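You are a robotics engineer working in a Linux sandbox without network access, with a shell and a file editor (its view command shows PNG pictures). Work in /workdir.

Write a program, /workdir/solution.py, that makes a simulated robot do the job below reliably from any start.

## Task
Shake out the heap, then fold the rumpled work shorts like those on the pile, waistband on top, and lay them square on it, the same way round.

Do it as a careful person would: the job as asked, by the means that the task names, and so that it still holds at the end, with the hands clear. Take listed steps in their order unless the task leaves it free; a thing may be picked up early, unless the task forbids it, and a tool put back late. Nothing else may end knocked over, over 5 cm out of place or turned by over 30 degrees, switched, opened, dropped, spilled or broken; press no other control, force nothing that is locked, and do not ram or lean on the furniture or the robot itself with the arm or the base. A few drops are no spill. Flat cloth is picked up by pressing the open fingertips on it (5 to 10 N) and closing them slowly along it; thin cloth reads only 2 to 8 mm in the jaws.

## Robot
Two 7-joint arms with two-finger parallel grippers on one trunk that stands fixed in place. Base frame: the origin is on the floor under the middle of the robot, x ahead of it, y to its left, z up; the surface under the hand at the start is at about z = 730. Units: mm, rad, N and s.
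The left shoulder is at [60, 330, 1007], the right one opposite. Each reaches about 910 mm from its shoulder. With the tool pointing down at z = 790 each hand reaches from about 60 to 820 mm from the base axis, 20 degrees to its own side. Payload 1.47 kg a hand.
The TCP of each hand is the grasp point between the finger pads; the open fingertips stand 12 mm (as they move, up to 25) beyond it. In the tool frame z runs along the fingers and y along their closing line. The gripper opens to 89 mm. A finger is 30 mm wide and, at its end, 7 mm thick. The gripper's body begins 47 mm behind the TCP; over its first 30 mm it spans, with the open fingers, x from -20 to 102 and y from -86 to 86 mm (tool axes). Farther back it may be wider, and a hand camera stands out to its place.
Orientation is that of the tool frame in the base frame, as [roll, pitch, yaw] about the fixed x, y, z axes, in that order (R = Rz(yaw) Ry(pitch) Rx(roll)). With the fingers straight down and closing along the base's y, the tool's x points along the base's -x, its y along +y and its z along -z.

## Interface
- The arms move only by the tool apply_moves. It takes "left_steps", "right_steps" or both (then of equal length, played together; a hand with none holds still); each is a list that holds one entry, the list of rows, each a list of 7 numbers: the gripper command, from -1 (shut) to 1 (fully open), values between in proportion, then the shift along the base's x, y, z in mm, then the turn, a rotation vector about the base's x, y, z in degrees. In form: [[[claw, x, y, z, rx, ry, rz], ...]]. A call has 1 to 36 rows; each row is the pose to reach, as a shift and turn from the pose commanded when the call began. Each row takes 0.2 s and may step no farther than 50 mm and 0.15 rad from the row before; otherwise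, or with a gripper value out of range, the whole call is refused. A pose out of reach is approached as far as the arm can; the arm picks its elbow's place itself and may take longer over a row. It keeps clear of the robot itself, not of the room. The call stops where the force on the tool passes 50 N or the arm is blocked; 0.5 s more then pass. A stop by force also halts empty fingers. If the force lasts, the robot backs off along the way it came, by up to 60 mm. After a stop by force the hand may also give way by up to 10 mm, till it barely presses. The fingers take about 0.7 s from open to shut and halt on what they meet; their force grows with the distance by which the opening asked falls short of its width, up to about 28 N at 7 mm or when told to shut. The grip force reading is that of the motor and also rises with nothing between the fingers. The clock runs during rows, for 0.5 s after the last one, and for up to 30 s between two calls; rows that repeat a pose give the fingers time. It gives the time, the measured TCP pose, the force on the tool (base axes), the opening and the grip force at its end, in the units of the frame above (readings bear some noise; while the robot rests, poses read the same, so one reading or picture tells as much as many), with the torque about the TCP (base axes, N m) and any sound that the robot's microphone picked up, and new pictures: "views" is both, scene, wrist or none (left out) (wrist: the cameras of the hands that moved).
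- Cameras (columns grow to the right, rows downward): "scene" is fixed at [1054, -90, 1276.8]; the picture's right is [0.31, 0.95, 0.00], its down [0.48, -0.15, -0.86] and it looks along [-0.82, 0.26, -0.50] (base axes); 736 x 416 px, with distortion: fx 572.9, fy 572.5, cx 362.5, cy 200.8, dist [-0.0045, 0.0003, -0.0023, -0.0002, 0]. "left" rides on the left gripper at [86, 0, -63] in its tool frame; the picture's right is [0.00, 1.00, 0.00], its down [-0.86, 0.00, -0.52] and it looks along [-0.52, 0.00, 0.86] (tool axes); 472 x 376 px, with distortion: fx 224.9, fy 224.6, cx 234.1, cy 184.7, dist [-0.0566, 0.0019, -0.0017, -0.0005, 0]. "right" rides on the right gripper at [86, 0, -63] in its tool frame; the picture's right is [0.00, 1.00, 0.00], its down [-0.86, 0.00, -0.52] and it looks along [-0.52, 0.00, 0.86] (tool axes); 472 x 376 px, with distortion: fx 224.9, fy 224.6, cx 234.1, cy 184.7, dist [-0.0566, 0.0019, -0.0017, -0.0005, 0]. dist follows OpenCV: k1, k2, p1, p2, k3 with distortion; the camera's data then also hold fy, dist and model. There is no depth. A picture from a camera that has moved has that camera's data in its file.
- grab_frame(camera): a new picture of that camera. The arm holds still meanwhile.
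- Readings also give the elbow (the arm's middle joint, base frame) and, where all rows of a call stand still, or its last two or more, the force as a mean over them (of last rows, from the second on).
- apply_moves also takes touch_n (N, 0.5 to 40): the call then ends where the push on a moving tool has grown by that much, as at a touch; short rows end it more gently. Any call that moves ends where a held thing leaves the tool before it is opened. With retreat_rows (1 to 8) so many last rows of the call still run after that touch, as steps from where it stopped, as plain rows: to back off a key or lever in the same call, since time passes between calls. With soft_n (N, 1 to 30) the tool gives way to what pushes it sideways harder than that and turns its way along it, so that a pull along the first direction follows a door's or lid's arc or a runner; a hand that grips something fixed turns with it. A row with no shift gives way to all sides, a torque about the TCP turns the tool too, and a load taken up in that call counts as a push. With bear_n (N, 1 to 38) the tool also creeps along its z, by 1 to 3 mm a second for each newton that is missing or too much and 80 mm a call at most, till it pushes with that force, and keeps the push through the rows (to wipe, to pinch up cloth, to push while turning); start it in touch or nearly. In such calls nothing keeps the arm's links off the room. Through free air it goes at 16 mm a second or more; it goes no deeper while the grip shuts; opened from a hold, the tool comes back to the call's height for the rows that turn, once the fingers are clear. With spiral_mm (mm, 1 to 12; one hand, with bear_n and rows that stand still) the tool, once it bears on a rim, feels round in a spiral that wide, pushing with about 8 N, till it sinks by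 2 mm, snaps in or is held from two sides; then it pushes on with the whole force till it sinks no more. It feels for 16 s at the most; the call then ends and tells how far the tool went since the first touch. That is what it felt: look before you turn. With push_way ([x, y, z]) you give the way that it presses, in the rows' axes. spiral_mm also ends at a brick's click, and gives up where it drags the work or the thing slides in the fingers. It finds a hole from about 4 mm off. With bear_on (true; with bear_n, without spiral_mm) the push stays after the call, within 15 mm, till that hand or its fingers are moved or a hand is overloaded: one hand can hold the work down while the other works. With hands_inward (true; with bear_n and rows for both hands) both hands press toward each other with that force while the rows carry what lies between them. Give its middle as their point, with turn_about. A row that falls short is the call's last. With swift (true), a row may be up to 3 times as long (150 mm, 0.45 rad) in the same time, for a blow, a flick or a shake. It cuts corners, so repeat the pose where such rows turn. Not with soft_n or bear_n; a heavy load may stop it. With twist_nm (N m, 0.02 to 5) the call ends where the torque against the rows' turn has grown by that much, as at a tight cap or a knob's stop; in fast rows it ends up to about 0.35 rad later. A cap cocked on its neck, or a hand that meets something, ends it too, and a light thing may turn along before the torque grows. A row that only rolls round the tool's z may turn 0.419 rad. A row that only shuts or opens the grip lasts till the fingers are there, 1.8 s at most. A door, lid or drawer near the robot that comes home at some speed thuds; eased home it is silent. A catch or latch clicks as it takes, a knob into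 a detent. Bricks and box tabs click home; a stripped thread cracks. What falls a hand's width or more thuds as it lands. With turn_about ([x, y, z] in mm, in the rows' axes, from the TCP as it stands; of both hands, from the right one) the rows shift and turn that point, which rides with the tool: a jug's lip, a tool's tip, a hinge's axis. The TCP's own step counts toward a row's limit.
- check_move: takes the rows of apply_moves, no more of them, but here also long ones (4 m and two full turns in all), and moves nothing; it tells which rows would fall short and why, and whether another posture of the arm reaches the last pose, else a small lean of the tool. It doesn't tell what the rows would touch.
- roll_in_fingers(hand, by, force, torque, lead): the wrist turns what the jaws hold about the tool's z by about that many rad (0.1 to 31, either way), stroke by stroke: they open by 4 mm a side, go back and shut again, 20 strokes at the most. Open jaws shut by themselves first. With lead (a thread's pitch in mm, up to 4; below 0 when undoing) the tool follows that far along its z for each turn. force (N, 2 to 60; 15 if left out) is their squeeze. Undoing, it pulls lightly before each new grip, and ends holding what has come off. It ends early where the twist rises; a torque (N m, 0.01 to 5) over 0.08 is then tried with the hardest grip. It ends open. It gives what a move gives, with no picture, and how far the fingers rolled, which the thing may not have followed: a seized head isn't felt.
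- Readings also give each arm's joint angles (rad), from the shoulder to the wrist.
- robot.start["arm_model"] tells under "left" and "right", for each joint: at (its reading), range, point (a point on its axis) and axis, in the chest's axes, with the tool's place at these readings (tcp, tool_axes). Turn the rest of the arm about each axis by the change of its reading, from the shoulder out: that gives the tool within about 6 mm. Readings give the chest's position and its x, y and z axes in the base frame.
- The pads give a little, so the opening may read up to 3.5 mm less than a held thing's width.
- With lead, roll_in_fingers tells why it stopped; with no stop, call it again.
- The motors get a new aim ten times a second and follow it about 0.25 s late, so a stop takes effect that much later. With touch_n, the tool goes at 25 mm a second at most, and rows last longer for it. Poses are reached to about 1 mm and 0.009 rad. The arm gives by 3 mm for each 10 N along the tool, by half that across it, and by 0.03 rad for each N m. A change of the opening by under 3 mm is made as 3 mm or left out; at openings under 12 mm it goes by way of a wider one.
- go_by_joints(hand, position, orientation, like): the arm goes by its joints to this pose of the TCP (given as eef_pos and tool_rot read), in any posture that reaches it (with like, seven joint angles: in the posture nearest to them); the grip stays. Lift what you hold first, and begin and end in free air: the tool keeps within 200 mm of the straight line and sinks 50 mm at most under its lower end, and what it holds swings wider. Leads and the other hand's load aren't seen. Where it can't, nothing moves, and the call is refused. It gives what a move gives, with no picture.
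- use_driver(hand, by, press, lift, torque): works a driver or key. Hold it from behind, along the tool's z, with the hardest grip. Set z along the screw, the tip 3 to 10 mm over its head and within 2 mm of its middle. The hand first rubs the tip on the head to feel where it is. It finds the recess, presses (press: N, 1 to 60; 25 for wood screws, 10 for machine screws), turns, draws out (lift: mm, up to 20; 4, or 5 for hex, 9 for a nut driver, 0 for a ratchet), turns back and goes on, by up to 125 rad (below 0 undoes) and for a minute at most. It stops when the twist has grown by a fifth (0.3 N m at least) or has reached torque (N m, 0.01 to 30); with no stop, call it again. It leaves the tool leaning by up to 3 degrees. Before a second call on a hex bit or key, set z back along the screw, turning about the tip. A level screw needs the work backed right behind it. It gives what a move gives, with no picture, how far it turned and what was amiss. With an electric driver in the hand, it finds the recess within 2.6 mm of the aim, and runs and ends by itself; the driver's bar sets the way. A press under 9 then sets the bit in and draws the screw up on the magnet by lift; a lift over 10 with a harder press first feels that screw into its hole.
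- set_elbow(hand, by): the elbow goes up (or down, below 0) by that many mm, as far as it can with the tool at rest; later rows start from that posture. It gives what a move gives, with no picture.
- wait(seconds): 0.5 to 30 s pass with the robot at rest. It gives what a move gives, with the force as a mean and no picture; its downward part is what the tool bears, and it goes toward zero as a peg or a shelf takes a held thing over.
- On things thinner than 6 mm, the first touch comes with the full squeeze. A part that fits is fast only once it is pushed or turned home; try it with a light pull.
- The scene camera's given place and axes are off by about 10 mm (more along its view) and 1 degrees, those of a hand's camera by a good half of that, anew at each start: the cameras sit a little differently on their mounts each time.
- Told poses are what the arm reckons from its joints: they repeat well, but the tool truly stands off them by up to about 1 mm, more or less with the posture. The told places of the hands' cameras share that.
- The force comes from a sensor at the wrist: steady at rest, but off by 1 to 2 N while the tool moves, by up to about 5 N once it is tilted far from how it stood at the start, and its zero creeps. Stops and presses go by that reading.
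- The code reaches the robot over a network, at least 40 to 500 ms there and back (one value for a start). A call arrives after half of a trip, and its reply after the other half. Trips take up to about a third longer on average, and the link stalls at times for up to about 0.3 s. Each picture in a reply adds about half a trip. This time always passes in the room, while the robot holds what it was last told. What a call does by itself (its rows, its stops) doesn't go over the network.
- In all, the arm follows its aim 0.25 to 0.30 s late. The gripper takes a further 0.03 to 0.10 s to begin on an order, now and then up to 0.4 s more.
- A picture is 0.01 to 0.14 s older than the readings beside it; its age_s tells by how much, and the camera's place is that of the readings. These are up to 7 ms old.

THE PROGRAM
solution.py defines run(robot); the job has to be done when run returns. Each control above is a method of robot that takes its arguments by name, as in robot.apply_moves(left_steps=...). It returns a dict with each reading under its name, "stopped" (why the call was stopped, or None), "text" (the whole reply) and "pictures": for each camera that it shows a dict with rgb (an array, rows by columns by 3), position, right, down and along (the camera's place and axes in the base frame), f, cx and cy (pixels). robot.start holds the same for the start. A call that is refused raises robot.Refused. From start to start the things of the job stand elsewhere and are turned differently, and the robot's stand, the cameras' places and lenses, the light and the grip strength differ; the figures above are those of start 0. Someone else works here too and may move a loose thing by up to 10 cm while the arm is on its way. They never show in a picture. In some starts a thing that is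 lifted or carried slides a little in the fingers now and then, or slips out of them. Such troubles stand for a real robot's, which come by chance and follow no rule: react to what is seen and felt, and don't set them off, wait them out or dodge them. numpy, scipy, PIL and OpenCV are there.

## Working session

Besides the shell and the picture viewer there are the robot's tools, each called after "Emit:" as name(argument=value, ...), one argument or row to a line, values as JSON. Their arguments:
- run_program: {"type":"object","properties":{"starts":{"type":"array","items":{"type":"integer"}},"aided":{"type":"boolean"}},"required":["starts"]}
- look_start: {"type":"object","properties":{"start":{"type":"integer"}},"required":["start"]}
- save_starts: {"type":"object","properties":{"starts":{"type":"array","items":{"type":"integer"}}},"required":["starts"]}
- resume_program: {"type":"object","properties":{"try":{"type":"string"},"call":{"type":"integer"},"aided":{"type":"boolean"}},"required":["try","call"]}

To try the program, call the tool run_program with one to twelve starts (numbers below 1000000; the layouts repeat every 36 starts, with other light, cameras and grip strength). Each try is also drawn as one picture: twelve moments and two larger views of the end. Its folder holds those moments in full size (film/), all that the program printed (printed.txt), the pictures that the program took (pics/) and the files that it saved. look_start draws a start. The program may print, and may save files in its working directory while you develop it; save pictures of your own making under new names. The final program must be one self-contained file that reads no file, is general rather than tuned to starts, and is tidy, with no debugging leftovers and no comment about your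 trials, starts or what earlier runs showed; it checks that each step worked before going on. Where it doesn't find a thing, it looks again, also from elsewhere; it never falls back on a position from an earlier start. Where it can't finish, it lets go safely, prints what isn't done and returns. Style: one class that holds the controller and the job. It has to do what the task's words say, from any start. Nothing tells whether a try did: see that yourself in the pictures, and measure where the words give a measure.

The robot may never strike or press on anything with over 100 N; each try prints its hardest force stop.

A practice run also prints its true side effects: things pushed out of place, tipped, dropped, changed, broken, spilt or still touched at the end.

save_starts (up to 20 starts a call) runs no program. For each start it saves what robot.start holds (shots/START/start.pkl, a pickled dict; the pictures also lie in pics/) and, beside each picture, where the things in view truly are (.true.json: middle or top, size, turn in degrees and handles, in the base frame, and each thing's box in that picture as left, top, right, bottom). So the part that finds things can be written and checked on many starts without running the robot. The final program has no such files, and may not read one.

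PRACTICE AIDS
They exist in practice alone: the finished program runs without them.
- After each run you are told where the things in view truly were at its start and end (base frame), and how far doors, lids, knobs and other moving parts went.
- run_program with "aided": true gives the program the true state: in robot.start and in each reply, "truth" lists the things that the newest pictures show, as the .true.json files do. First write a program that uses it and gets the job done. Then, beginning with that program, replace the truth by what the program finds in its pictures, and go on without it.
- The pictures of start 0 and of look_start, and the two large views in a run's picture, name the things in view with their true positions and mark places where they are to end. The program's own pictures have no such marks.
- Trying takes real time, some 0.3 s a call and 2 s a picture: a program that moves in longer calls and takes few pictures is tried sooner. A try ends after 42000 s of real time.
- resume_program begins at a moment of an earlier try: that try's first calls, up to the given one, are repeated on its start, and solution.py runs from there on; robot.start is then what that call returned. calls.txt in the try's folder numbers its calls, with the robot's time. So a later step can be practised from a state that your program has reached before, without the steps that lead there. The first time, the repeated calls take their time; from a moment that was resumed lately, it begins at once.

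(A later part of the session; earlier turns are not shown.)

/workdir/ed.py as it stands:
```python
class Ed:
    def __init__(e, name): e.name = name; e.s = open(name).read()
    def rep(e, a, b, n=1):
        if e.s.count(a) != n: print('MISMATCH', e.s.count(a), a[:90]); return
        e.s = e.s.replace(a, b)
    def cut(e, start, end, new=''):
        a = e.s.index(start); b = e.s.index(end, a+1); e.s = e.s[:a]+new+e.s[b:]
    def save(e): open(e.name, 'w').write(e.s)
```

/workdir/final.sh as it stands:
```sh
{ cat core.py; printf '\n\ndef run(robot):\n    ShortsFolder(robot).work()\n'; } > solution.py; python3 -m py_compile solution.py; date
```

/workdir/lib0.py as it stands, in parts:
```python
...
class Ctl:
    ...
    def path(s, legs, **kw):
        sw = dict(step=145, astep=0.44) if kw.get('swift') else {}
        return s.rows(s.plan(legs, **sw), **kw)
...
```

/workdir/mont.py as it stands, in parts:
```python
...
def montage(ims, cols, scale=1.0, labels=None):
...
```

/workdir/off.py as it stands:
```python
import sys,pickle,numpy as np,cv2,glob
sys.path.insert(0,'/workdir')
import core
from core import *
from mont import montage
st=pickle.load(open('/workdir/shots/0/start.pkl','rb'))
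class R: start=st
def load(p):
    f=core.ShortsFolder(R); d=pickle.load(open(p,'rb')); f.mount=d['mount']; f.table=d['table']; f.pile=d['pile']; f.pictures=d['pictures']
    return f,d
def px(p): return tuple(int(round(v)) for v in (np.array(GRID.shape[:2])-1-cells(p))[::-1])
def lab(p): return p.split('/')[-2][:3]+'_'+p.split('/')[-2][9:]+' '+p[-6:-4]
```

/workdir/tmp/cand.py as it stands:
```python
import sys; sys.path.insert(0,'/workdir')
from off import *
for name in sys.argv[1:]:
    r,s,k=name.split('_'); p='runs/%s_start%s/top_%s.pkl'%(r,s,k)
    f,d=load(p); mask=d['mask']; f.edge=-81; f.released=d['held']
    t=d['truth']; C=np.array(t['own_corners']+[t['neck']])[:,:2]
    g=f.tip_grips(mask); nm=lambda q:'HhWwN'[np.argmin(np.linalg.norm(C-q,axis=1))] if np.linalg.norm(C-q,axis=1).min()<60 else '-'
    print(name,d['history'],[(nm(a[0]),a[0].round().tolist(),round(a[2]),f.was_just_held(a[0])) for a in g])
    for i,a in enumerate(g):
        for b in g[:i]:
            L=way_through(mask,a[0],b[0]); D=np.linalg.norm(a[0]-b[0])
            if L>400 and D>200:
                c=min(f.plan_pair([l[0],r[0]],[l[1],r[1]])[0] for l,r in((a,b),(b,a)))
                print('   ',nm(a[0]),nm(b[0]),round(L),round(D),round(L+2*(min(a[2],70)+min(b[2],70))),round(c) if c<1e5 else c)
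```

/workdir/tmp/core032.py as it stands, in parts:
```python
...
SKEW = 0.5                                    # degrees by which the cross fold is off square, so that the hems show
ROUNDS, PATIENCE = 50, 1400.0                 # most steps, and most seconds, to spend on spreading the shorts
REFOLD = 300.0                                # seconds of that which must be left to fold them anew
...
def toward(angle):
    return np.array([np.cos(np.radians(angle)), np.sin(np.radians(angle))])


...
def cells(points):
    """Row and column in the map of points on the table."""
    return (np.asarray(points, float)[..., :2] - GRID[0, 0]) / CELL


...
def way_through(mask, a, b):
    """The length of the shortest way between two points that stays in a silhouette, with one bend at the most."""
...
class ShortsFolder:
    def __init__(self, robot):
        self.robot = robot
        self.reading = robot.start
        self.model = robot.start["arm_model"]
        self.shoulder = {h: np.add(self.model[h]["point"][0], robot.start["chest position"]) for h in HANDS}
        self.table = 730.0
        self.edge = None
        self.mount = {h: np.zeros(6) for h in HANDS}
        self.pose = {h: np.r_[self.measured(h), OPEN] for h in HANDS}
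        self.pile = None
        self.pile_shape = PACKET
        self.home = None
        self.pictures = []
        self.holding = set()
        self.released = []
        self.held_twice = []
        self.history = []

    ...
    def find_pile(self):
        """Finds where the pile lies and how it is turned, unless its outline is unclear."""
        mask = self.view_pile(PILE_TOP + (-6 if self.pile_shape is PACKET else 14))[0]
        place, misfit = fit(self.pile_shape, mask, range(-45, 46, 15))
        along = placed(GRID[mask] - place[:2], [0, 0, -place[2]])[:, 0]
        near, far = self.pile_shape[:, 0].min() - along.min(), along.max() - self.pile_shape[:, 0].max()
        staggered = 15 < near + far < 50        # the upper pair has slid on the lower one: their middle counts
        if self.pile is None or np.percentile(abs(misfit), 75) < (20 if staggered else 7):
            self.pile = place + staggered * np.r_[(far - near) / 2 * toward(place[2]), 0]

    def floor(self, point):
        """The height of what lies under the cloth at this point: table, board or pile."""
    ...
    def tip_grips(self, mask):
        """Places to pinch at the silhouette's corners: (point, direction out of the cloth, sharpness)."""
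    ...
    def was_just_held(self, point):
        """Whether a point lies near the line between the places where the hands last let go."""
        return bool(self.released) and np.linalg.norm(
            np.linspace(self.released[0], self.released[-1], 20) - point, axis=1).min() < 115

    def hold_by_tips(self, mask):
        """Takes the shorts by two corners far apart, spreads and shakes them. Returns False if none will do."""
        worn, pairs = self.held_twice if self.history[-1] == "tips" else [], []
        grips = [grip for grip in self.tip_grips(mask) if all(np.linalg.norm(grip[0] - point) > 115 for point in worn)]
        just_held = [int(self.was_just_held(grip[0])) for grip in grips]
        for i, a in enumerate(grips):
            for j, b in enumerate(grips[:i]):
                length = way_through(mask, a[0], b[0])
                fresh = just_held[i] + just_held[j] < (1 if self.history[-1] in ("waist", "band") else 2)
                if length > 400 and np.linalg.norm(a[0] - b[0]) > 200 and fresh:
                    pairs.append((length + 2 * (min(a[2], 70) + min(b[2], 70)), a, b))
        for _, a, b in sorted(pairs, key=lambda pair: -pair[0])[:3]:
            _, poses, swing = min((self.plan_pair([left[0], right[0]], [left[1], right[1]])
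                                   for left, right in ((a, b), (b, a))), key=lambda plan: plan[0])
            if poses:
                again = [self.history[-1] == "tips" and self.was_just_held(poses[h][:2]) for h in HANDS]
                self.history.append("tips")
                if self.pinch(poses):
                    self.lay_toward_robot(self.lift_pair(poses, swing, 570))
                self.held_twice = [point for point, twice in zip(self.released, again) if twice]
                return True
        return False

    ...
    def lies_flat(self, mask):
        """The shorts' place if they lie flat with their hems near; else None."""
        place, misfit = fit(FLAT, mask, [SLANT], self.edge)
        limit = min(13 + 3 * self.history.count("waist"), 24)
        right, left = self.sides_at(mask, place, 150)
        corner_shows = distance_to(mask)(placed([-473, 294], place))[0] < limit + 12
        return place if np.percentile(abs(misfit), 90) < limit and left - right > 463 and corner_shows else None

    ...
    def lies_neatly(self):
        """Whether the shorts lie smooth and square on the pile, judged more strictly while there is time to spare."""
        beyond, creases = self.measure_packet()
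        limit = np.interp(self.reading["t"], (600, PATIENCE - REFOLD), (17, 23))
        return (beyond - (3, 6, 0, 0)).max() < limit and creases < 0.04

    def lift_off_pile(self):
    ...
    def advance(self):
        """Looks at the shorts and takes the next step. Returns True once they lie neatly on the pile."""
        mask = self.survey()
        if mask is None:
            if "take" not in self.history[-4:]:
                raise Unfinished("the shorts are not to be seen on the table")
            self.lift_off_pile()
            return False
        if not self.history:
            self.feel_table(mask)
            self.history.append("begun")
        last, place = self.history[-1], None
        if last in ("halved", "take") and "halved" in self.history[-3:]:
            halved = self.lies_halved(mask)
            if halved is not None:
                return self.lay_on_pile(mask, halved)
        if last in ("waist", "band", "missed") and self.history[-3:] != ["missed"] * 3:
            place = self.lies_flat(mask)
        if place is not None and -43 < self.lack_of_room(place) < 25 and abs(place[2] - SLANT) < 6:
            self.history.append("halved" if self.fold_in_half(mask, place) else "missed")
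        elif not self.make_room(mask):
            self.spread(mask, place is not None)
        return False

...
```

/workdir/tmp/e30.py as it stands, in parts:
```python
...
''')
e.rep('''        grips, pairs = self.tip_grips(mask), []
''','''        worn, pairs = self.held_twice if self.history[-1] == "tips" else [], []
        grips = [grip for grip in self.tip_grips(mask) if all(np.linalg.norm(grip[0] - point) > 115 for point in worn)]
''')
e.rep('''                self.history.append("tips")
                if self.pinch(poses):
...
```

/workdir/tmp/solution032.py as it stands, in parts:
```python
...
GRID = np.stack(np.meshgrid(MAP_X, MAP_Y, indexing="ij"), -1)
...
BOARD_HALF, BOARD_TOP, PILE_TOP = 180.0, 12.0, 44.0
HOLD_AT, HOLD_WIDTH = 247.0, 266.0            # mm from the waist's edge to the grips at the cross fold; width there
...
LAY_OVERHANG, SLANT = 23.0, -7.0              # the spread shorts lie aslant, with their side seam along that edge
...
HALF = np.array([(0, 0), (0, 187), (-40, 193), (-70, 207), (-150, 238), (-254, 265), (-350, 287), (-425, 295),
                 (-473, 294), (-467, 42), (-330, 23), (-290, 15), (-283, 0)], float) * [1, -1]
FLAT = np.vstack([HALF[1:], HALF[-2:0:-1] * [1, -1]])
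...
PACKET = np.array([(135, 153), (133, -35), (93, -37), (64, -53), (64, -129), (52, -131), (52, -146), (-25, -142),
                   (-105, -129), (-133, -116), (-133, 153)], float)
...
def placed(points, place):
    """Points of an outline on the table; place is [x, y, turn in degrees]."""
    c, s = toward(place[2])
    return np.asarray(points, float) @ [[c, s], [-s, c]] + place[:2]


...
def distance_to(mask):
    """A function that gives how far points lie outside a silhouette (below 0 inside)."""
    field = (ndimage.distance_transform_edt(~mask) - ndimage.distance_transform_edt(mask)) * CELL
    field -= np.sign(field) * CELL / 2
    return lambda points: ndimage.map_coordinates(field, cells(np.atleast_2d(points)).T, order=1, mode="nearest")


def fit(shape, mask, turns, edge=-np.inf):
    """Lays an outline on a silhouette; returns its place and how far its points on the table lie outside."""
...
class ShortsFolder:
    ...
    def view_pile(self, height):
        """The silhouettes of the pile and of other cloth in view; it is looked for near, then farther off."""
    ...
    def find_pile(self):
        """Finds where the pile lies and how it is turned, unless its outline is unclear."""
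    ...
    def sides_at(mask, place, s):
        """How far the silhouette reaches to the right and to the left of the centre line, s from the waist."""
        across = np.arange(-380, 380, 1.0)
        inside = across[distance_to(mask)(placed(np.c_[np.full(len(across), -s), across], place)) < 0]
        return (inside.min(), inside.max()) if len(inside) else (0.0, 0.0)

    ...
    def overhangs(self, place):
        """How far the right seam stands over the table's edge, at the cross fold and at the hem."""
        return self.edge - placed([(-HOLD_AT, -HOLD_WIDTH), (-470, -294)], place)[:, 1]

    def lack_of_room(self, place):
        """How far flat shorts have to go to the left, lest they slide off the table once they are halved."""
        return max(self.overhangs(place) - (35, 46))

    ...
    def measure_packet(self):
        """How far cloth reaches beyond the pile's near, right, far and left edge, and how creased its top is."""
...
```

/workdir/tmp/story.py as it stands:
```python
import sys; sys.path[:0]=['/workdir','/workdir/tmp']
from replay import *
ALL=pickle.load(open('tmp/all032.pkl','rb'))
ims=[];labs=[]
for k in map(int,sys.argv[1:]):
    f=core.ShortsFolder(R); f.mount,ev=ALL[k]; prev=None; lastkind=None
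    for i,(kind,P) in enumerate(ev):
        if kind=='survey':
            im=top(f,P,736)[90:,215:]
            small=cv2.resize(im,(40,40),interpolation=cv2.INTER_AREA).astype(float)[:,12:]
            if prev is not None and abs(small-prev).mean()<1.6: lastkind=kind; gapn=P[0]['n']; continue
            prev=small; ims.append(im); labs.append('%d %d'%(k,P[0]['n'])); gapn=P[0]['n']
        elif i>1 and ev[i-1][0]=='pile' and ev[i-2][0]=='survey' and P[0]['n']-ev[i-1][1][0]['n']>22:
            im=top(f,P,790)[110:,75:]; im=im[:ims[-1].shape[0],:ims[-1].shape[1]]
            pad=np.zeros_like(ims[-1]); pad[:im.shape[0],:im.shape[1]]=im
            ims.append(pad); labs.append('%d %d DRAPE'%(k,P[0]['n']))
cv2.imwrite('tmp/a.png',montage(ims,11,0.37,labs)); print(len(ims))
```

```bash
cd /workdir && (timeout 200 python3 tmp/cand.py 029_58_04 029_58_05 029_58_06 029_58_07 031_108_07 031_101_08 2>&1 | tail -60); python3 tmp/res032.py
```

```text
029_58_04 ['begun', 'one', 'one', 'tips', 'tips'] [('N', [292.0, -8.0], 87, np.True_), ('N', [311.0, -9.0], 82, np.True_), ('-', [484.0, 138.0], 60, np.False_), ('-', [496.0, 387.0], 71, np.False_), ('H', [306.0, 469.0], 32, np.True_), ('H', [280.0, 492.0], 121, np.True_)]
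    - N 444 444 724 18
    - N 437 437 717 21
    H N 477 477 680 12
    H N 478 478 681 16
    H N 501 501 781 16
    H N 502 502 782 22
    H - 409 409 670 31
029_58_05 ['begun', 'one', 'one', 'tips', 'tips', 'tips'] [('N', [250.0, 16.0], 74, np.True_), ('H', [670.0, 216.0], 77, np.False_), ('-', [497.0, 346.0], 65, np.False_), ('-', [418.0, 471.0], 73, np.False_), ('h', [279.0, 447.0], 73, np.True_), ('-', [270.0, 416.0], 136, np.True_)]
    H N 466 466 746 41
    - N 412 412 683 30
    - N 485 485 765 20
    h N 435 432 715 33
    h H 455 455 735 81
    - N 403 401 683 33
    - H 447 447 727 72
029_58_06 ['begun', 'one', 'one', 'tips', 'tips', 'tips', 'tips'] [('N', [291.0, -24.0], 138, np.True_), ('-', [605.0, 142.0], 30, np.False_), ('H', [672.0, 256.0], 79, np.False_), ('-', [472.0, 340.0], 76, np.False_), ('-', [439.0, 399.0], 68, np.False_), ('h', [296.0, 479.0], 117, np.True_), ('-', [327.0, 301.0], 36, np.True_), ('-', [339.0, 230.0], 77, np.True_)]
    H N 472 472 752 36
    - N 406 406 686 24
    - N 448 448 724 17
    h N 506 503 786 23
    h - 457 457 657 59
    h H 437 437 717 76
029_58_07 ['begun', 'one', 'one', 'tips', 'tips', 'tips', 'tips', 'one'] [('N', [268.0, -7.0], 62, np.True_), ('N', [275.0, -13.0], 74, np.True_), ('h', [722.0, 154.0], 88, np.False_), ('-', [568.0, 263.0], 63, np.False_), ('-', [446.0, 360.0], 83, np.False_), ('H', [299.0, 482.0], 120, np.True_)]
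    h N 482 482 747 44
    h N 478 478 758 44
    - N 404 404 654 36
    - N 402 402 668 36
    - N 407 407 672 22
    - N 410 410 690 22
    - h 411 344 691 54
    H N 490 490 754 19
    H N 495 495 775 19
    H h 569 535 849 62
    H - 403 347 670 52
031_108_07 ['begun', 'one', 'one', 'tips', 'one', 'tips', 'tips', 'tips'] [('h', [267.0, -32.0], 112, np.True_), ('-', [615.0, 248.0], 71, np.False_), ('H', [669.0, 457.0], 76, np.False_), ('w', [279.0, 495.0], 113, np.True_)]
    - h 460 447 740 38
    H h 633 633 913 30
    w h 557 527 837 28
    w - 417 417 697 86
031_101_08 ['begun', 'one', 'one', 'tips', 'tips', 'missed', 'one', 'one', 'tips', 'tips'] [('-', [304.0, -20.0], 37, np.True_), ('h', [293.0, -59.0], 116, np.True_), ('-', [422.0, 36.0], 73, np.False_), ('W', [590.0, 254.0], 40, np.False_), ('H', [645.0, 453.0], 78, np.False_), ('w', [272.0, 477.0], 119, np.True_), ('w', [272.0, 446.0], 31, np.True_)]
    W h 432 431 652 33
    H - 583 583 798 30
    H h 621 621 901 28
    H - 473 473 753 19
    w - 531 498 745 27
    w h 571 537 851 25
    w - 466 466 746 28
    w - 504 467 641 25
    w h 544 506 746 24
    w - 437 437 639 27
220 mid [-17.  23.] H [  46. -153.] [  19. -130.] W [131.   3.] [129. -21.] neck [136. 150.] z [10  8 28  9  1] | right out -6 far out -3 lower [-4.  6.]
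221 mid [ 1. 15.] H [  24. -148.] [  46. -167.] W [126. -45.] [137.  -4.] neck [126. 142.] z [ 2 10 -1 13  1] | right out 8 far out -2 lower [-2.  0.]
222 mid [30. 11.] H [  81. -162.] [  56. -143.] W [160. -16.] [157. -34.] neck [177. 123.] z [ 14   3   9 -13 -12] | right out 4 far out 38 lower [22. 11.]
224 mid [-14.  17.] H [  45. -148.] [  19. -152.] W [135.  -3.] [136. -19.] neck [133. 160.] z [17 11 28 11  7] | right out -7 far out -3 lower [-7.  6.]
225 mid [-16.  25.] H [  41. -149.] [   6. -125.] W [142.  -0.] [141. -22.] neck [136. 147.] z [15  1 13 21  0] | right out -9 far out 3 lower [-7.  4.]
226 mid [-18.   8.] H [  33. -168.] [   2. -146.] W [131. -17.] [129. -41.] neck [145. 125.] z [-10   5  26  14  -5] | right out 9 far out 6 lower [-8. -3.]
227 mid [-22.  12.] H [  22. -165.] [  -1. -136.] W [132. -16.] [137. -35.] neck [135. 142.] z [-9  8 22 10  3] | right out 7 far out -2 lower [-8. -2.]
228 mid [-5. 18.] H [  20. -108.] [  52. -166.] W [130. -29.] [128.   2.] neck [131. 145.] z [ 1  4  8 24  2] | right out 8 far out -8 lower [-4.  3.]
229 mid [-13.  22.] H [  12. -140.] [  54. -145.] W [123. -41.] [132.   2.] neck [135. 136.] z [ 1 13 11 20  2] | right out -13 far out -4 lower [-8.  6.]
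230 mid [-8. 22.] H [  48. -164.] [  33. -126.] W [131.  -6.] [145. -19.] neck [139. 153.] z [-4 10 24 11  2] | right out 6 far out 6 lower [-4.  7.]
231 mid [-13.  41.] H [ 21. -64.] [  39. -111.] W [129. -22.] [127.  27.] neck [115. 160.] z [ 1  1  8 38 -3] | right out -47 far out -10 lower [-1.  5.]
```

```bash
cd /workdir && timeout 300 python3 tmp/story.py 223
```

```text
30
```

View /workdir/tmp/a.png

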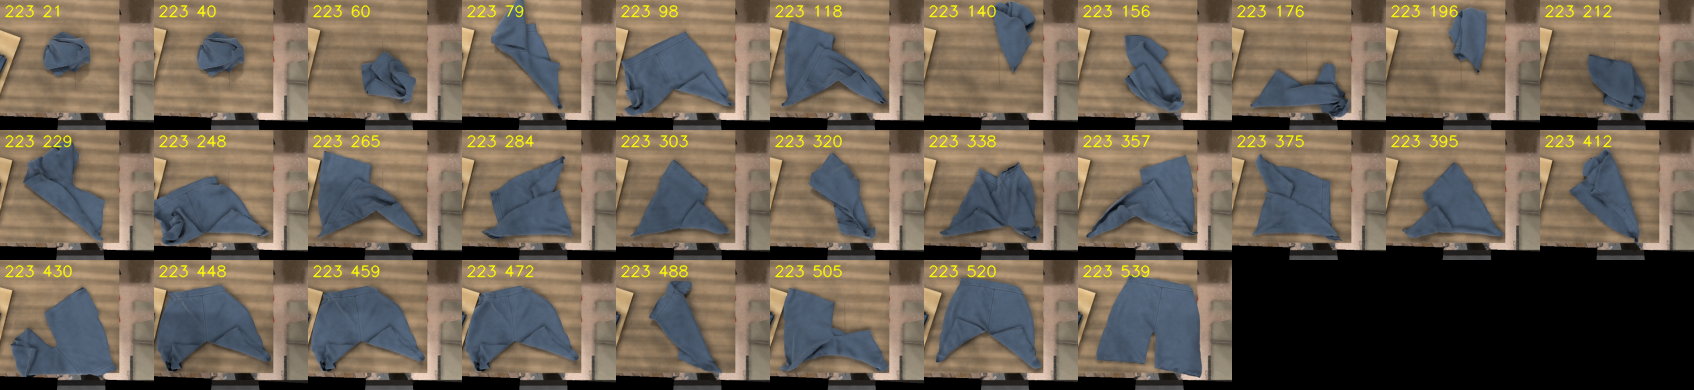

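```bash
cd /workdir && cat > tmp/why2.py <<'EOF'
import sys; sys.path[:0]=['/workdir','/workdir/tmp']
from replay import *
from multiprocessing import Pool
ALL=pickle.load(open('tmp/all032.pkl','rb'))
def lane(k):
    f=core.ShortsFolder(R); f.mount,ev=ALL[k]; out=[]; pre=None
    for i,(kind,P) in enumerate(ev):
        if kind!='pile': continue
        it=iter(P*9); f.look=lambda **kw:{'left':next(it)}
        if i>1 and ev[i-1][0]=='pile' and ev[i-2][0]=='survey' and P[0]['n']-ev[i-1][1][0]['n']>22:
            b,c=f.measure_packet(); out.append('%d %d DRAPE beyond %s creases %.3f  near+far %.0f  before %s'%(k,P[0]['n'],b.round(),c,b[0]+b[2],pre))
        else:
            if i+1<len(ev) and ev[i+1][0]=='survey' and f.pile_shape is not PACKET and ev[i-1][0]=='pile':
                f.pile_shape=PACKET
            try:
                f.find_pile()
                if f.pile_shape is PACKET:
                    m=f.view_pile(PILE_TOP-6)[0]; rim=placed(GRID[m]-f.pile[:2],[0,0,-f.pile[2]])
                    pre=np.r_[PACKET.min(0)-rim.min(0),rim.max(0)-PACKET.max(0)].round()
            except Exception as e: pass
    return out
if __name__=='__main__':
    for out in Pool(2).map(lane,range(220,232)): print('\n'.join(out))
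EOF
time timeout 250 python3 tmp/why2.py
```

```text
220 250 DRAPE beyond [8. 3. 3. 8.] creases 0.012  near+far 11  before [ 0. -2.  2. -0.]
221 182 DRAPE beyond [19. 46. 23. -7.] creases 0.014  near+far 42  before [3. 1. 3. 2.]
221 490 DRAPE beyond [ 2. 27.  0.  4.] creases 0.022  near+far 2  before [2. 1. 4. 2.]
222 176 DRAPE beyond [20. 48. 13. -7.] creases 0.015  near+far 33  before [2. 1. 3. 2.]
222 396 DRAPE beyond [18. 14. 17. -1.] creases 0.020  near+far 35  before [4. 1. 6. 2.]

224 159 DRAPE beyond [-1. 17.  8. 11.] creases 0.010  near+far 7  before [2. 2. 4. 3.]
225 483 DRAPE beyond [10.  7.  7.  8.] creases 0.016  near+far 17  before [1. 0. 3. 2.]
226 576 DRAPE beyond [15. 27.  6. -8.] creases 0.011  near+far 21  before [2. 1. 4. 3.]
227 187 DRAPE beyond [17. 20.  5. -3.] creases 0.009  near+far 23  before [2. 0. 3. 2.]
228 187 DRAPE beyond [14. 28.  3. -2.] creases 0.012  near+far 17  before [2. 0. 3. 1.]
228 412 DRAPE beyond [-3. 24. -3.  3.] creases 0.016  near+far -5  before [3. 0. 4. 1.]
229 346 DRAPE beyond [7. 5. 1. 6.] creases 0.022  near+far 8  before [ 0. -2.  1.  0.]
230 278 DRAPE beyond [ 2. 12. 10.  9.] creases 0.011  near+far 12  before [3. 1. 4. 2.]
231 213 DRAPE beyond [ 3. 27. 24.  3.] creases 0.013  near+far 28  before [2. 0. 3. 2.]
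231 361 DRAPE beyond [16. 31.  2.  6.] creases 0.017  near+far 19  before [2. 1. 3. 2.]
231 544 DRAPE beyond [10. -9.  4. 31.] creases 0.028  near+far 14  before [3. 1. 3. 2.]
real	0m41.327s
user	1m1.979s
sys	0m10.007s
```

```bash
cd /workdir && cat > tmp/why3.py <<'EOF'
import sys; sys.path[:0]=['/workdir','/workdir/tmp']
from replay import *
S,D=pickle.load(open('tmp/s032.pkl','rb'))
f=core.ShortsFolder(R); last=None
for k,n,mask,pile,edge in S:
    f.edge=edge; a=mask.sum()*4
    if a>175000:
        place,m=fit(FLAT,mask,[SLANT],edge)
        if np.percentile(abs(m),90)<26:
            r,l=f.sides_at(mask,place,150); last='f'
            print('%d %d flat p90 %.0f w%.0f corner %.0f over %s lack %.0f turn %.1f'%(k,n,np.percentile(abs(m),90),l-r,distance_to(mask)(placed([-473,294],place))[0],f.overhangs(place).round(),f.lack_of_room(place),place[2]))
    elif a>85000 and last=='f':
        place,m=fit(HALF,mask,[SLANT],edge); last='h'
        if np.percentile(abs(m),90)<30 and abs(place[2]-SLANT)<15:
            print('%d %d       half p90 %.0f max %.0f sides %s over %s turn %.1f'%(k,n,np.percentile(abs(m),90),abs(m).max(),np.array(f.sides_at(mask,place,HOLD_AT)),f.overhangs(place).round(),place[2]))
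EOF
time timeout 250 python3 tmp/why3.py
```

```text
220 128 flat p90 10 w455 corner 14 over [41. 33.] lack 6 turn -9.1
220 168 flat p90 7 w463 corner 10 over [36. 41.] lack 1 turn -5.9
220 187       half p90 4 max 10 sides [-253.   -2.] over [39. 39.] turn -7.1
221 115 flat p90 5 w472 corner 1 over [30. 38.] lack -5 turn -5.1
221 133       half p90 5 max 12 sides [-230.    0.] over [52. 36.] turn -11.3
221 392 flat p90 11 w444 corner 4 over [43. 39.] lack 8 turn -8.2
221 429 flat p90 7 w477 corner 1 over [29. 34.] lack -6 turn -6.0
221 447       half p90 7 max 11 sides [-263.   -4.] over [24. 25.] turn -6.8
222 102 flat p90 4 w476 corner -3 over [31. 34.] lack -4 turn -6.4
222 121       half p90 5 max 9 sides [-248.   -1.] over [43. 24.] turn -11.8
222 297 flat p90 17 w453 corner 22 over [25. 24.] lack -10 turn -7.2
222 334 flat p90 6 w469 corner 9 over [24. 23.] lack -11 turn -7.3
222 351       half p90 6 max 14 sides [-263.    1.] over [23. 18.] turn -8.5
223 539 flat p90 11 w457 corner 5 over [36. 26.] lack 1 turn -9.7
224 89 flat p90 4 w471 corner 1 over [32. 33.] lack -3 turn -6.9
224 109       half p90 6 max 9 sides [-249.   -2.] over [35. 36.] turn -6.8
225 186 flat p90 5 w471 corner 4 over [8. 1.] lack -27 turn -9.0
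225 205       half p90 7 max 20 sides [-271.   -1.] over [ -4. -19.] turn -11.0
225 383 flat p90 23 w441 corner 37 over [43. 35.] lack 8 turn -9.3
225 420 flat p90 5 w469 corner 2 over [32. 34.] lack -3 turn -6.8
225 439       half p90 5 max 13 sides [-255.   -2.] over [25. 22.] turn -7.9
226 509 flat p90 4 w474 corner -1 over [30. 32.] lack -5 turn -6.7
226 526       half p90 6 max 13 sides [-237.   -1.] over [45. 34.] turn -9.9
227 115 flat p90 7 w474 corner 7 over [34. 38.] lack -1 turn -6.1
227 133       half p90 5 max 9 sides [-233.   -3.] over [48. 32.] turn -11.3
228 122 flat p90 4 w466 corner -1 over [35. 41.] lack 0 turn -5.7
228 140       half p90 5 max 8 sides [-246.   -3.] over [38. 40.] turn -6.8
228 271 flat p90 18 w440 corner 37 over [21. 17.] lack -14 turn -8.1
228 309 flat p90 12 w415 corner 26 over [45. 44.] lack 10 turn -7.5
228 347 flat p90 8 w482 corner 17 over [26. 26.] lack -9 turn -7.0
228 364       half p90 6 max 11 sides [-260.    0.] over [19. 15.] turn -8.1
229 102 flat p90 4 w464 corner 1 over [32. 32.] lack -3 turn -7.1
229 144 flat p90 4 w468 corner -1 over [22. 19.] lack -13 turn -8.1
229 164       half p90 6 max 10 sides [-254.   -5.] over [25. 23.] turn -7.8
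229 240 flat p90 7 w463 corner 3 over [36. 41.] lack 1 turn -6.0
229 278 flat p90 6 w471 corner 0 over [31. 32.] lack -4 turn -7.0
229 295       half p90 6 max 14 sides [-256.    2.] over [29. 35.] turn -5.7
230 82 flat p90 17 w422 corner 13 over [39. 53.] lack 7 turn -3.5
230 125 flat p90 16 w464 corner 1 over [40. 57.] lack 11 turn -2.8
230 200 flat p90 4 w472 corner 1 over [27. 31.] lack -8 turn -6.1
230 219       half p90 8 max 15 sides [-250.   -7.] over [31. 43.] turn -4.1
231 137 flat p90 6 w476 corner 12 over [32. 37.] lack -3 turn -5.9
231 157       half p90 8 max 13 sides [-258.   -1.] over [26. 25.] turn -7.3
231 298 flat p90 4 w472 corner -2 over [27. 28.] lack -8 turn -6.9
231 317       half p90 4 max 6 sides [-261.    0.] over [23. 21.] turn -7.6
231 474 flat p90 7 w467 corner 5 over [14. 10.] lack -21 turn -8.3
231 492       half p90 6 max 19 sides [-255.  -13.] over [20. 26.] turn -5.8
real	0m9.684s
user	0m8.779s
sys	0m0.996s
```

```bash
cd /workdir && cmp core.py tmp/core032.py && cat > tmp/e33.py <<'EOF'
import sys; sys.path.insert(0,'/workdir')
from ed import Ed
e=Ed('core.py')
e.rep('''        worn, pairs = self.held_twice if self.history[-1] == "tips" else [], []
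        grips = [grip for grip in self.tip_grips(mask) if all(np.linalg.norm(grip[0] - point) > 115 for point in worn)]
        just_held = [int(self.was_just_held(grip[0])) for grip in grips]
''','''        grips, pairs = self.tip_grips(mask), []
        just_held = [int(self.was_just_held(grip[0])) for grip in grips]
        worn = [self.history[-1] == "tips" and any(np.linalg.norm(grip[0] - point) < 115 for point in self.held_twice)
                for grip in grips]
''')
e.rep('''                if length > 400 and np.linalg.norm(a[0] - b[0]) > 200 and fresh:
''','''                shortest = 580 if worn[i] or worn[j] else 400       # a corner is held a third time only to gain width
                if length > shortest and np.linalg.norm(a[0] - b[0]) > 200 and fresh:
''')
e.rep('left - right > 463','left - right > 459')
e.rep('-43 < self.lack_of_room(place) < 25','-20 < self.lack_of_room(place) < 25')
e.rep('''        self.pile_shape = PACKET
        self.home = None
''','''        self.pile_shape = PACKET
        self.stagger = 0.0
        self.home = None
''')
e.rep('''            self.pile = place + staggered * np.r_[(far - near) / 2 * toward(place[2]), 0]
''','''            self.pile = place + staggered * np.r_[(far - near) / 2 * toward(place[2]), 0]
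            self.stagger = staggered * (near + far)
''')
e.rep('''        limit = np.interp(self.reading["t"], (600, PATIENCE - REFOLD), (17, 23))
        return (beyond - (3, 6, 0, 0)).max() < limit and creases < 0.04
''','''        limit = np.interp(self.reading["t"], (PATIENCE / 3, PATIENCE - REFOLD), (18, 23))
        too_long = beyond[0] + beyond[2] > max(30, self.stagger + 12)       # or the pair beneath has been dragged along
        return (beyond - (3, 11, 0, 0)).max() < limit and not too_long and creases < 0.04
''')
e.rep('ROUNDS, PATIENCE = 50, 1400.0','ROUNDS, PATIENCE = 50, 1000.0')
e.save()
EOF
python3 tmp/e33.py && diff tmp/core032.py core.py; cat > tmp/cand2.py <<'EOF'
import sys; sys.path[:0]=['/workdir','/workdir/tmp']
from replay import *
S,D=pickle.load(open('tmp/s032.pkl','rb'))
f=core.ShortsFolder(R); ims=[];labs=[]
for k,n,mask,pile,edge in S:
    if k not in (221,223,226,225,222,228) or not 100000<mask.sum()*4<175000: continue
    f.edge=edge; f.pile=pile; g=f.tip_grips(mask); best=[]
    for i,a in enumerate(g):
        for b in g[:i]:
            if np.linalg.norm(a[0]-b[0])>200: best.append((way_through(mask,a[0],b[0]),a[0],b[0]))
    if not best: continue
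    L,a,b=max(best,key=lambda t:t[0])
    if L<540: continue
    im=np.dstack([mask*160]*3).astype('u1')
    cv2.line(im,tuple(int(v) for v in cells(a)[::-1]),tuple(int(v) for v in cells(b)[::-1]),(0,0,255),4)
    ims.append(np.ascontiguousarray(im[::-1,::-1][70:,215:])); labs.append('%d %d L%d'%(k,n,L))
cv2.imwrite('tmp/a.png',montage(ims,10,0.42,labs)); print(len(ims))
EOF
timeout 200 python3 tmp/cand2.py
```

```text
26c26
< ROUNDS, PATIENCE = 50, 1400.0                 # most steps, and most seconds, to spend on spreading the shorts
---
> ROUNDS, PATIENCE = 50, 1000.0                 # most steps, and most seconds, to spend on spreading the shorts
151a152
>         self.stagger = 0.0
443a445
>             self.stagger = staggered * (near + far)
910,911c912
<         worn, pairs = self.held_twice if self.history[-1] == "tips" else [], []
<         grips = [grip for grip in self.tip_grips(mask) if all(np.linalg.norm(grip[0] - point) > 115 for point in worn)]
---
>         grips, pairs = self.tip_grips(mask), []
912a914,915
>         worn = [self.history[-1] == "tips" and any(np.linalg.norm(grip[0] - point) < 115 for point in self.held_twice)
>                 for grip in grips]
917c920,921
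<                 if length > 400 and np.linalg.norm(a[0] - b[0]) > 200 and fresh:
---
>                 shortest = 580 if worn[i] or worn[j] else 400       # a corner is held a third time only to gain width
>                 if length > shortest and np.linalg.norm(a[0] - b[0]) > 200 and fresh:
960c964
<         return place if np.percentile(abs(misfit), 90) < limit and left - right > 463 and corner_shows else None
---
>         return place if np.percentile(abs(misfit), 90) < limit and left - right > 459 and corner_shows else None
1117,1118c1121,1123
<         limit = np.interp(self.reading["t"], (600, PATIENCE - REFOLD), (17, 23))
<         return (beyond - (3, 6, 0, 0)).max() < limit and creases < 0.04
---
>         limit = np.interp(self.reading["t"], (PATIENCE / 3, PATIENCE - REFOLD), (18, 23))
>         too_long = beyond[0] + beyond[2] > max(30, self.stagger + 12)       # or the pair beneath has been dragged along
>         return (beyond - (3, 11, 0, 0)).max() < limit and not too_long and creases < 0.04
1154c1159
<         if place is not None and -43 < self.lack_of_room(place) < 25 and abs(place[2] - SLANT) < 6:
---
>         if place is not None and -20 < self.lack_of_room(place) < 25 and abs(place[2] - SLANT) < 6:
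48
```

View /workdir/tmp/a.png

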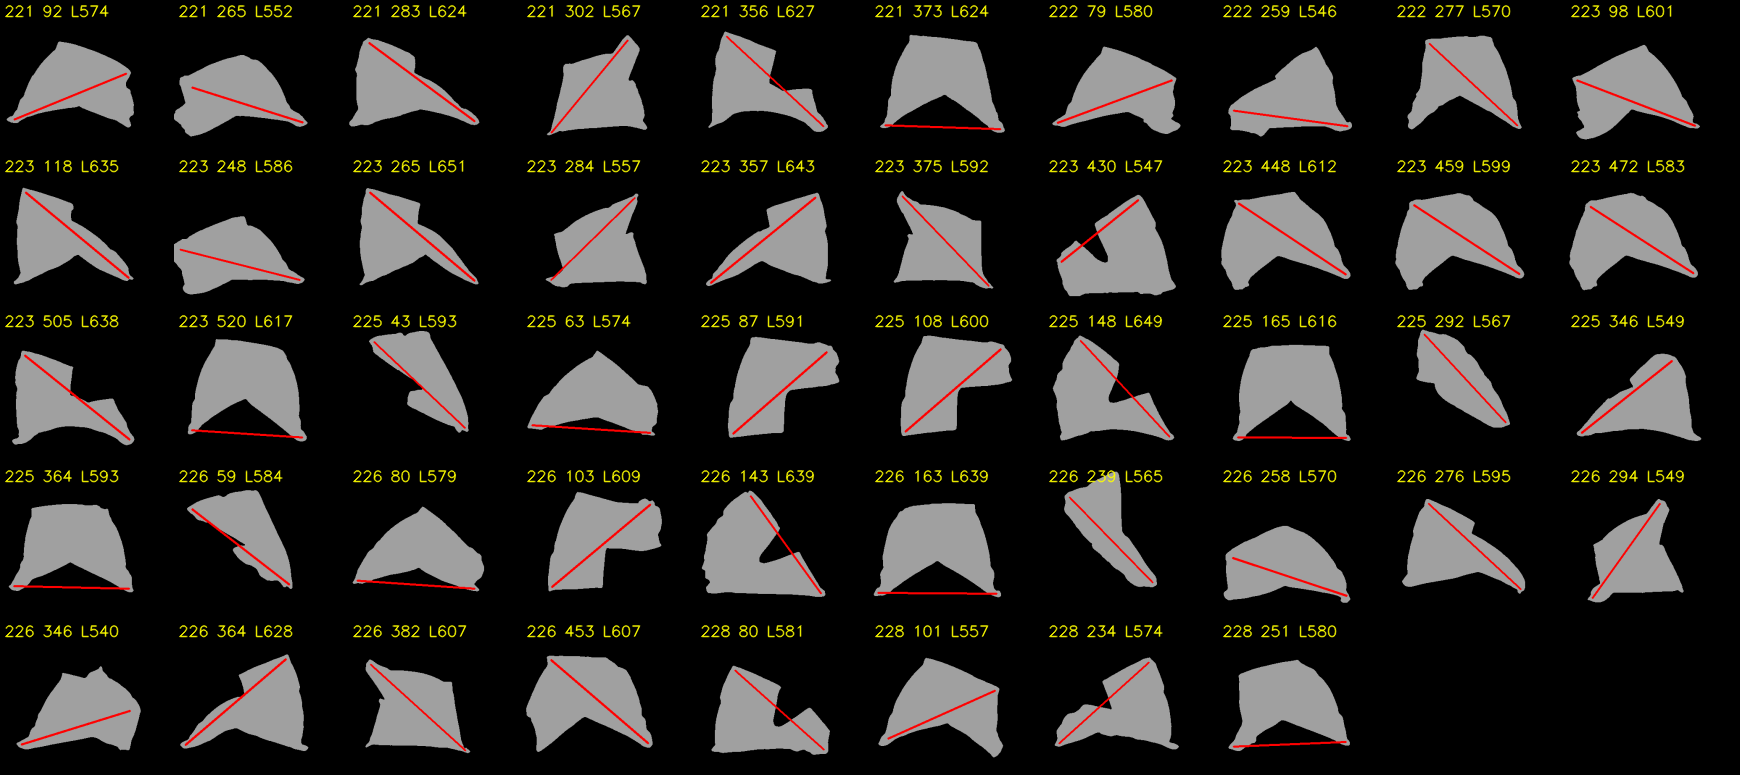

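```bash
cd /workdir && sh final.sh && timeout 250 python3 tmp/dry.py 028_start48 029_start61 2>&1 | tail -15
```

```text
['begun', 'one', 'tips', 'tips', 'waist', 'tips', 'waist', 'halved', 'take'] 158 331
['begun', 'one', 'tips', 'tips', 'waist', 'tips', 'waist', 'halved', 'take'] 158 331
Not done: the shorts could not be folded neatly
['begun', 'one', 'tips', 'tips', 'missed', 'waist', 'missed', 'band', 'waist', 'halved', 'take', 'missed', 'one'] 170 353
['begun', 'one', 'tips', 'tips', 'waist', 'halved', 'take'] 128 270
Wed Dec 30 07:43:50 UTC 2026
```

```bash
cd /workdir && cat tmp/dry.py; cp solution.py tmp/solution033.py; cp core.py tmp/core033.py; mkdir -p /tmp/old && cp tmp/solution032.py /tmp/old/solution.py && sed 's#^import sys#import sys#' tmp/dry.py > /tmp/old/dry.py; awk 'length>121' solution.py | head; python3 -m pyflakes solution.py 2>/dev/null
```

```text
"""dry run of solution.py on a kinematic fake robot with recorded survey pictures"""
import sys, os, pickle, glob, random, numpy as np
from scipy.spatial.transform import Rotation as Rot
sys.path.insert(0, '/workdir'); os.makedirs('/tmp/dry_start1', exist_ok=True); os.chdir('/tmp/dry_start1')
import solution as S
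st = pickle.load(open('/workdir/shots/0/start.pkl', 'rb'))
class Fake:
    class Refused(Exception): pass
    start = st
    def __init__(s, slip): s.r = dict(st, stopped=None, text=''); s.slip = slip; s.n = 0
    def apply_moves(s, views='none', **kw):
        r = dict(s.r, stopped=None, text=''); s.n += 1
        for h in S.HANDS:
            if h+'_steps' not in kw: continue
            rows = np.array(kw[h+'_steps'][0]); k = 3 if kw.get('swift') else 1
            assert 1 <= len(rows) <= 36 and abs(rows[:, 0]).max() <= 1
            d = np.linalg.norm(np.diff(np.vstack([[0, 0, 0], rows[:, 1:4]]), axis=0), axis=1).max()
            R = Rot.from_rotvec(np.vstack([[0, 0, 0], rows[:, 4:]]), degrees=True); a = (R[1:]*R[:-1].inv()).magnitude().max()
            assert d <= 50*k and a <= .15*k, (d, a)
            r[h+'_eef_pos'] = list(np.array(r[h+'_eef_pos'])+rows[-1, 1:4])
            r[h+'_tool_rot'] = list((R[-1]*Rot.from_euler('xyz', r[h+'_tool_rot'])).as_euler('xyz'))
            was = r[h+'_width']; r[h+'_width'] = 4. if rows[-1, 0] == -1 else (rows[-1, 0]+1)*44.5
            if was == 4 and r[h+'_width'] == 4 and random.random() < s.slip: r[h+'_width'] = 0.; r['stopped'] = 'x'; r['text'] = 'stopped in row 1 (%s hand): the held thing left the tool' % h
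            elif was == 0 and r[h+'_width'] == 4: r[h+'_width'] = 0.
            q = list(r[h+'_joint angles']); P = np.array(r[h+'_eef_pos']); yaw = s.owner.want[h]
            q[6] = np.radians(yaw-S.heading(P-s.owner.shoulder[h]))*(1 if h == 'left' else -1); q[2] = 0; r[h+'_joint angles'] = q
            if s.owner.stretch_of(h, np.r_[P, yaw, s.owner.lean[h], 0]) > 649: print('FAR', h, P.round(), s.owner.history[-1:])
        r['t'] += .2*len(rows)+.6; r['pictures'] = {h: dict(s.owner.pictures[0]) for h in S.HANDS} if s.owner.pictures else {}
        s.r = r; return r
base = getattr(S, 'Dev', S.ShortsFolder)
class Dry(base):
    limit = 1e9; redo_until = 0; redo_limit = 1e9
    want = {}; lean = {}
    def play(s, rows, **o):
        for h, p in rows[-1].items(): s.want[h] = p[3]; s.lean[h] = p[4:6]
        return super().play(rows, **o)
    def get_bearings(s):
        d = s.data[0]; s.mount = d['mount']; s.pile = d['pile']; s.home = s.pile.copy(); s.edge = -78.; s.pictures = d['pictures']
    def survey(s):
        s.rest(); d = s.data[min(s.i, len(s.data)-1)]; s.i += 1; s.pictures = s.seen = d['pictures']; s.mask = d['mask']; s.polys = []; return d['mask']
    def find_pile(s): pass
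    def view_pile(s, height): return [S.fill(S.placed(S.PACKET, s.pile))]
    def save(s, tag=''): pass
for seed, (run, slip, redo) in enumerate([(sys.argv[1], 0, 0), (sys.argv[1], 0, 1e9), (sys.argv[1], .08, 0), (sys.argv[2], .03, 0)]):
    random.seed(seed); S.ROUNDS = 11
    f = Fake(slip); s = Dry(f); f.owner = s; s.i = 0; s.redo_until = redo
    s.data = [d for d in (pickle.load(open(p, 'rb')) for p in sorted(glob.glob('/workdir/runs/%s/top_*.pkl' % run))) if d['tag'] != 'final' and (d['tag'] != 'patted' or d['mask'] is not None)]
    for d in s.data:
        if d['mask'] is None:
            s.mount = d['mount']; s.pile = d['pile']; d['mask'] = s.blobs(s.cloth_map(d['pictures'], 736))[0]
    s.data.insert(1, s.data[1])
    s.work(); print(s.history, f.n, round(f.r['t']))
        yaws = swung if yaws is None else {h: np.clip(swung[h] + wrap(yaws[h] - swung[h], 180), -135, 135) for h in HANDS}
```

```bash
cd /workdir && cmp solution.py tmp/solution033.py
```

```text
(no output)
```

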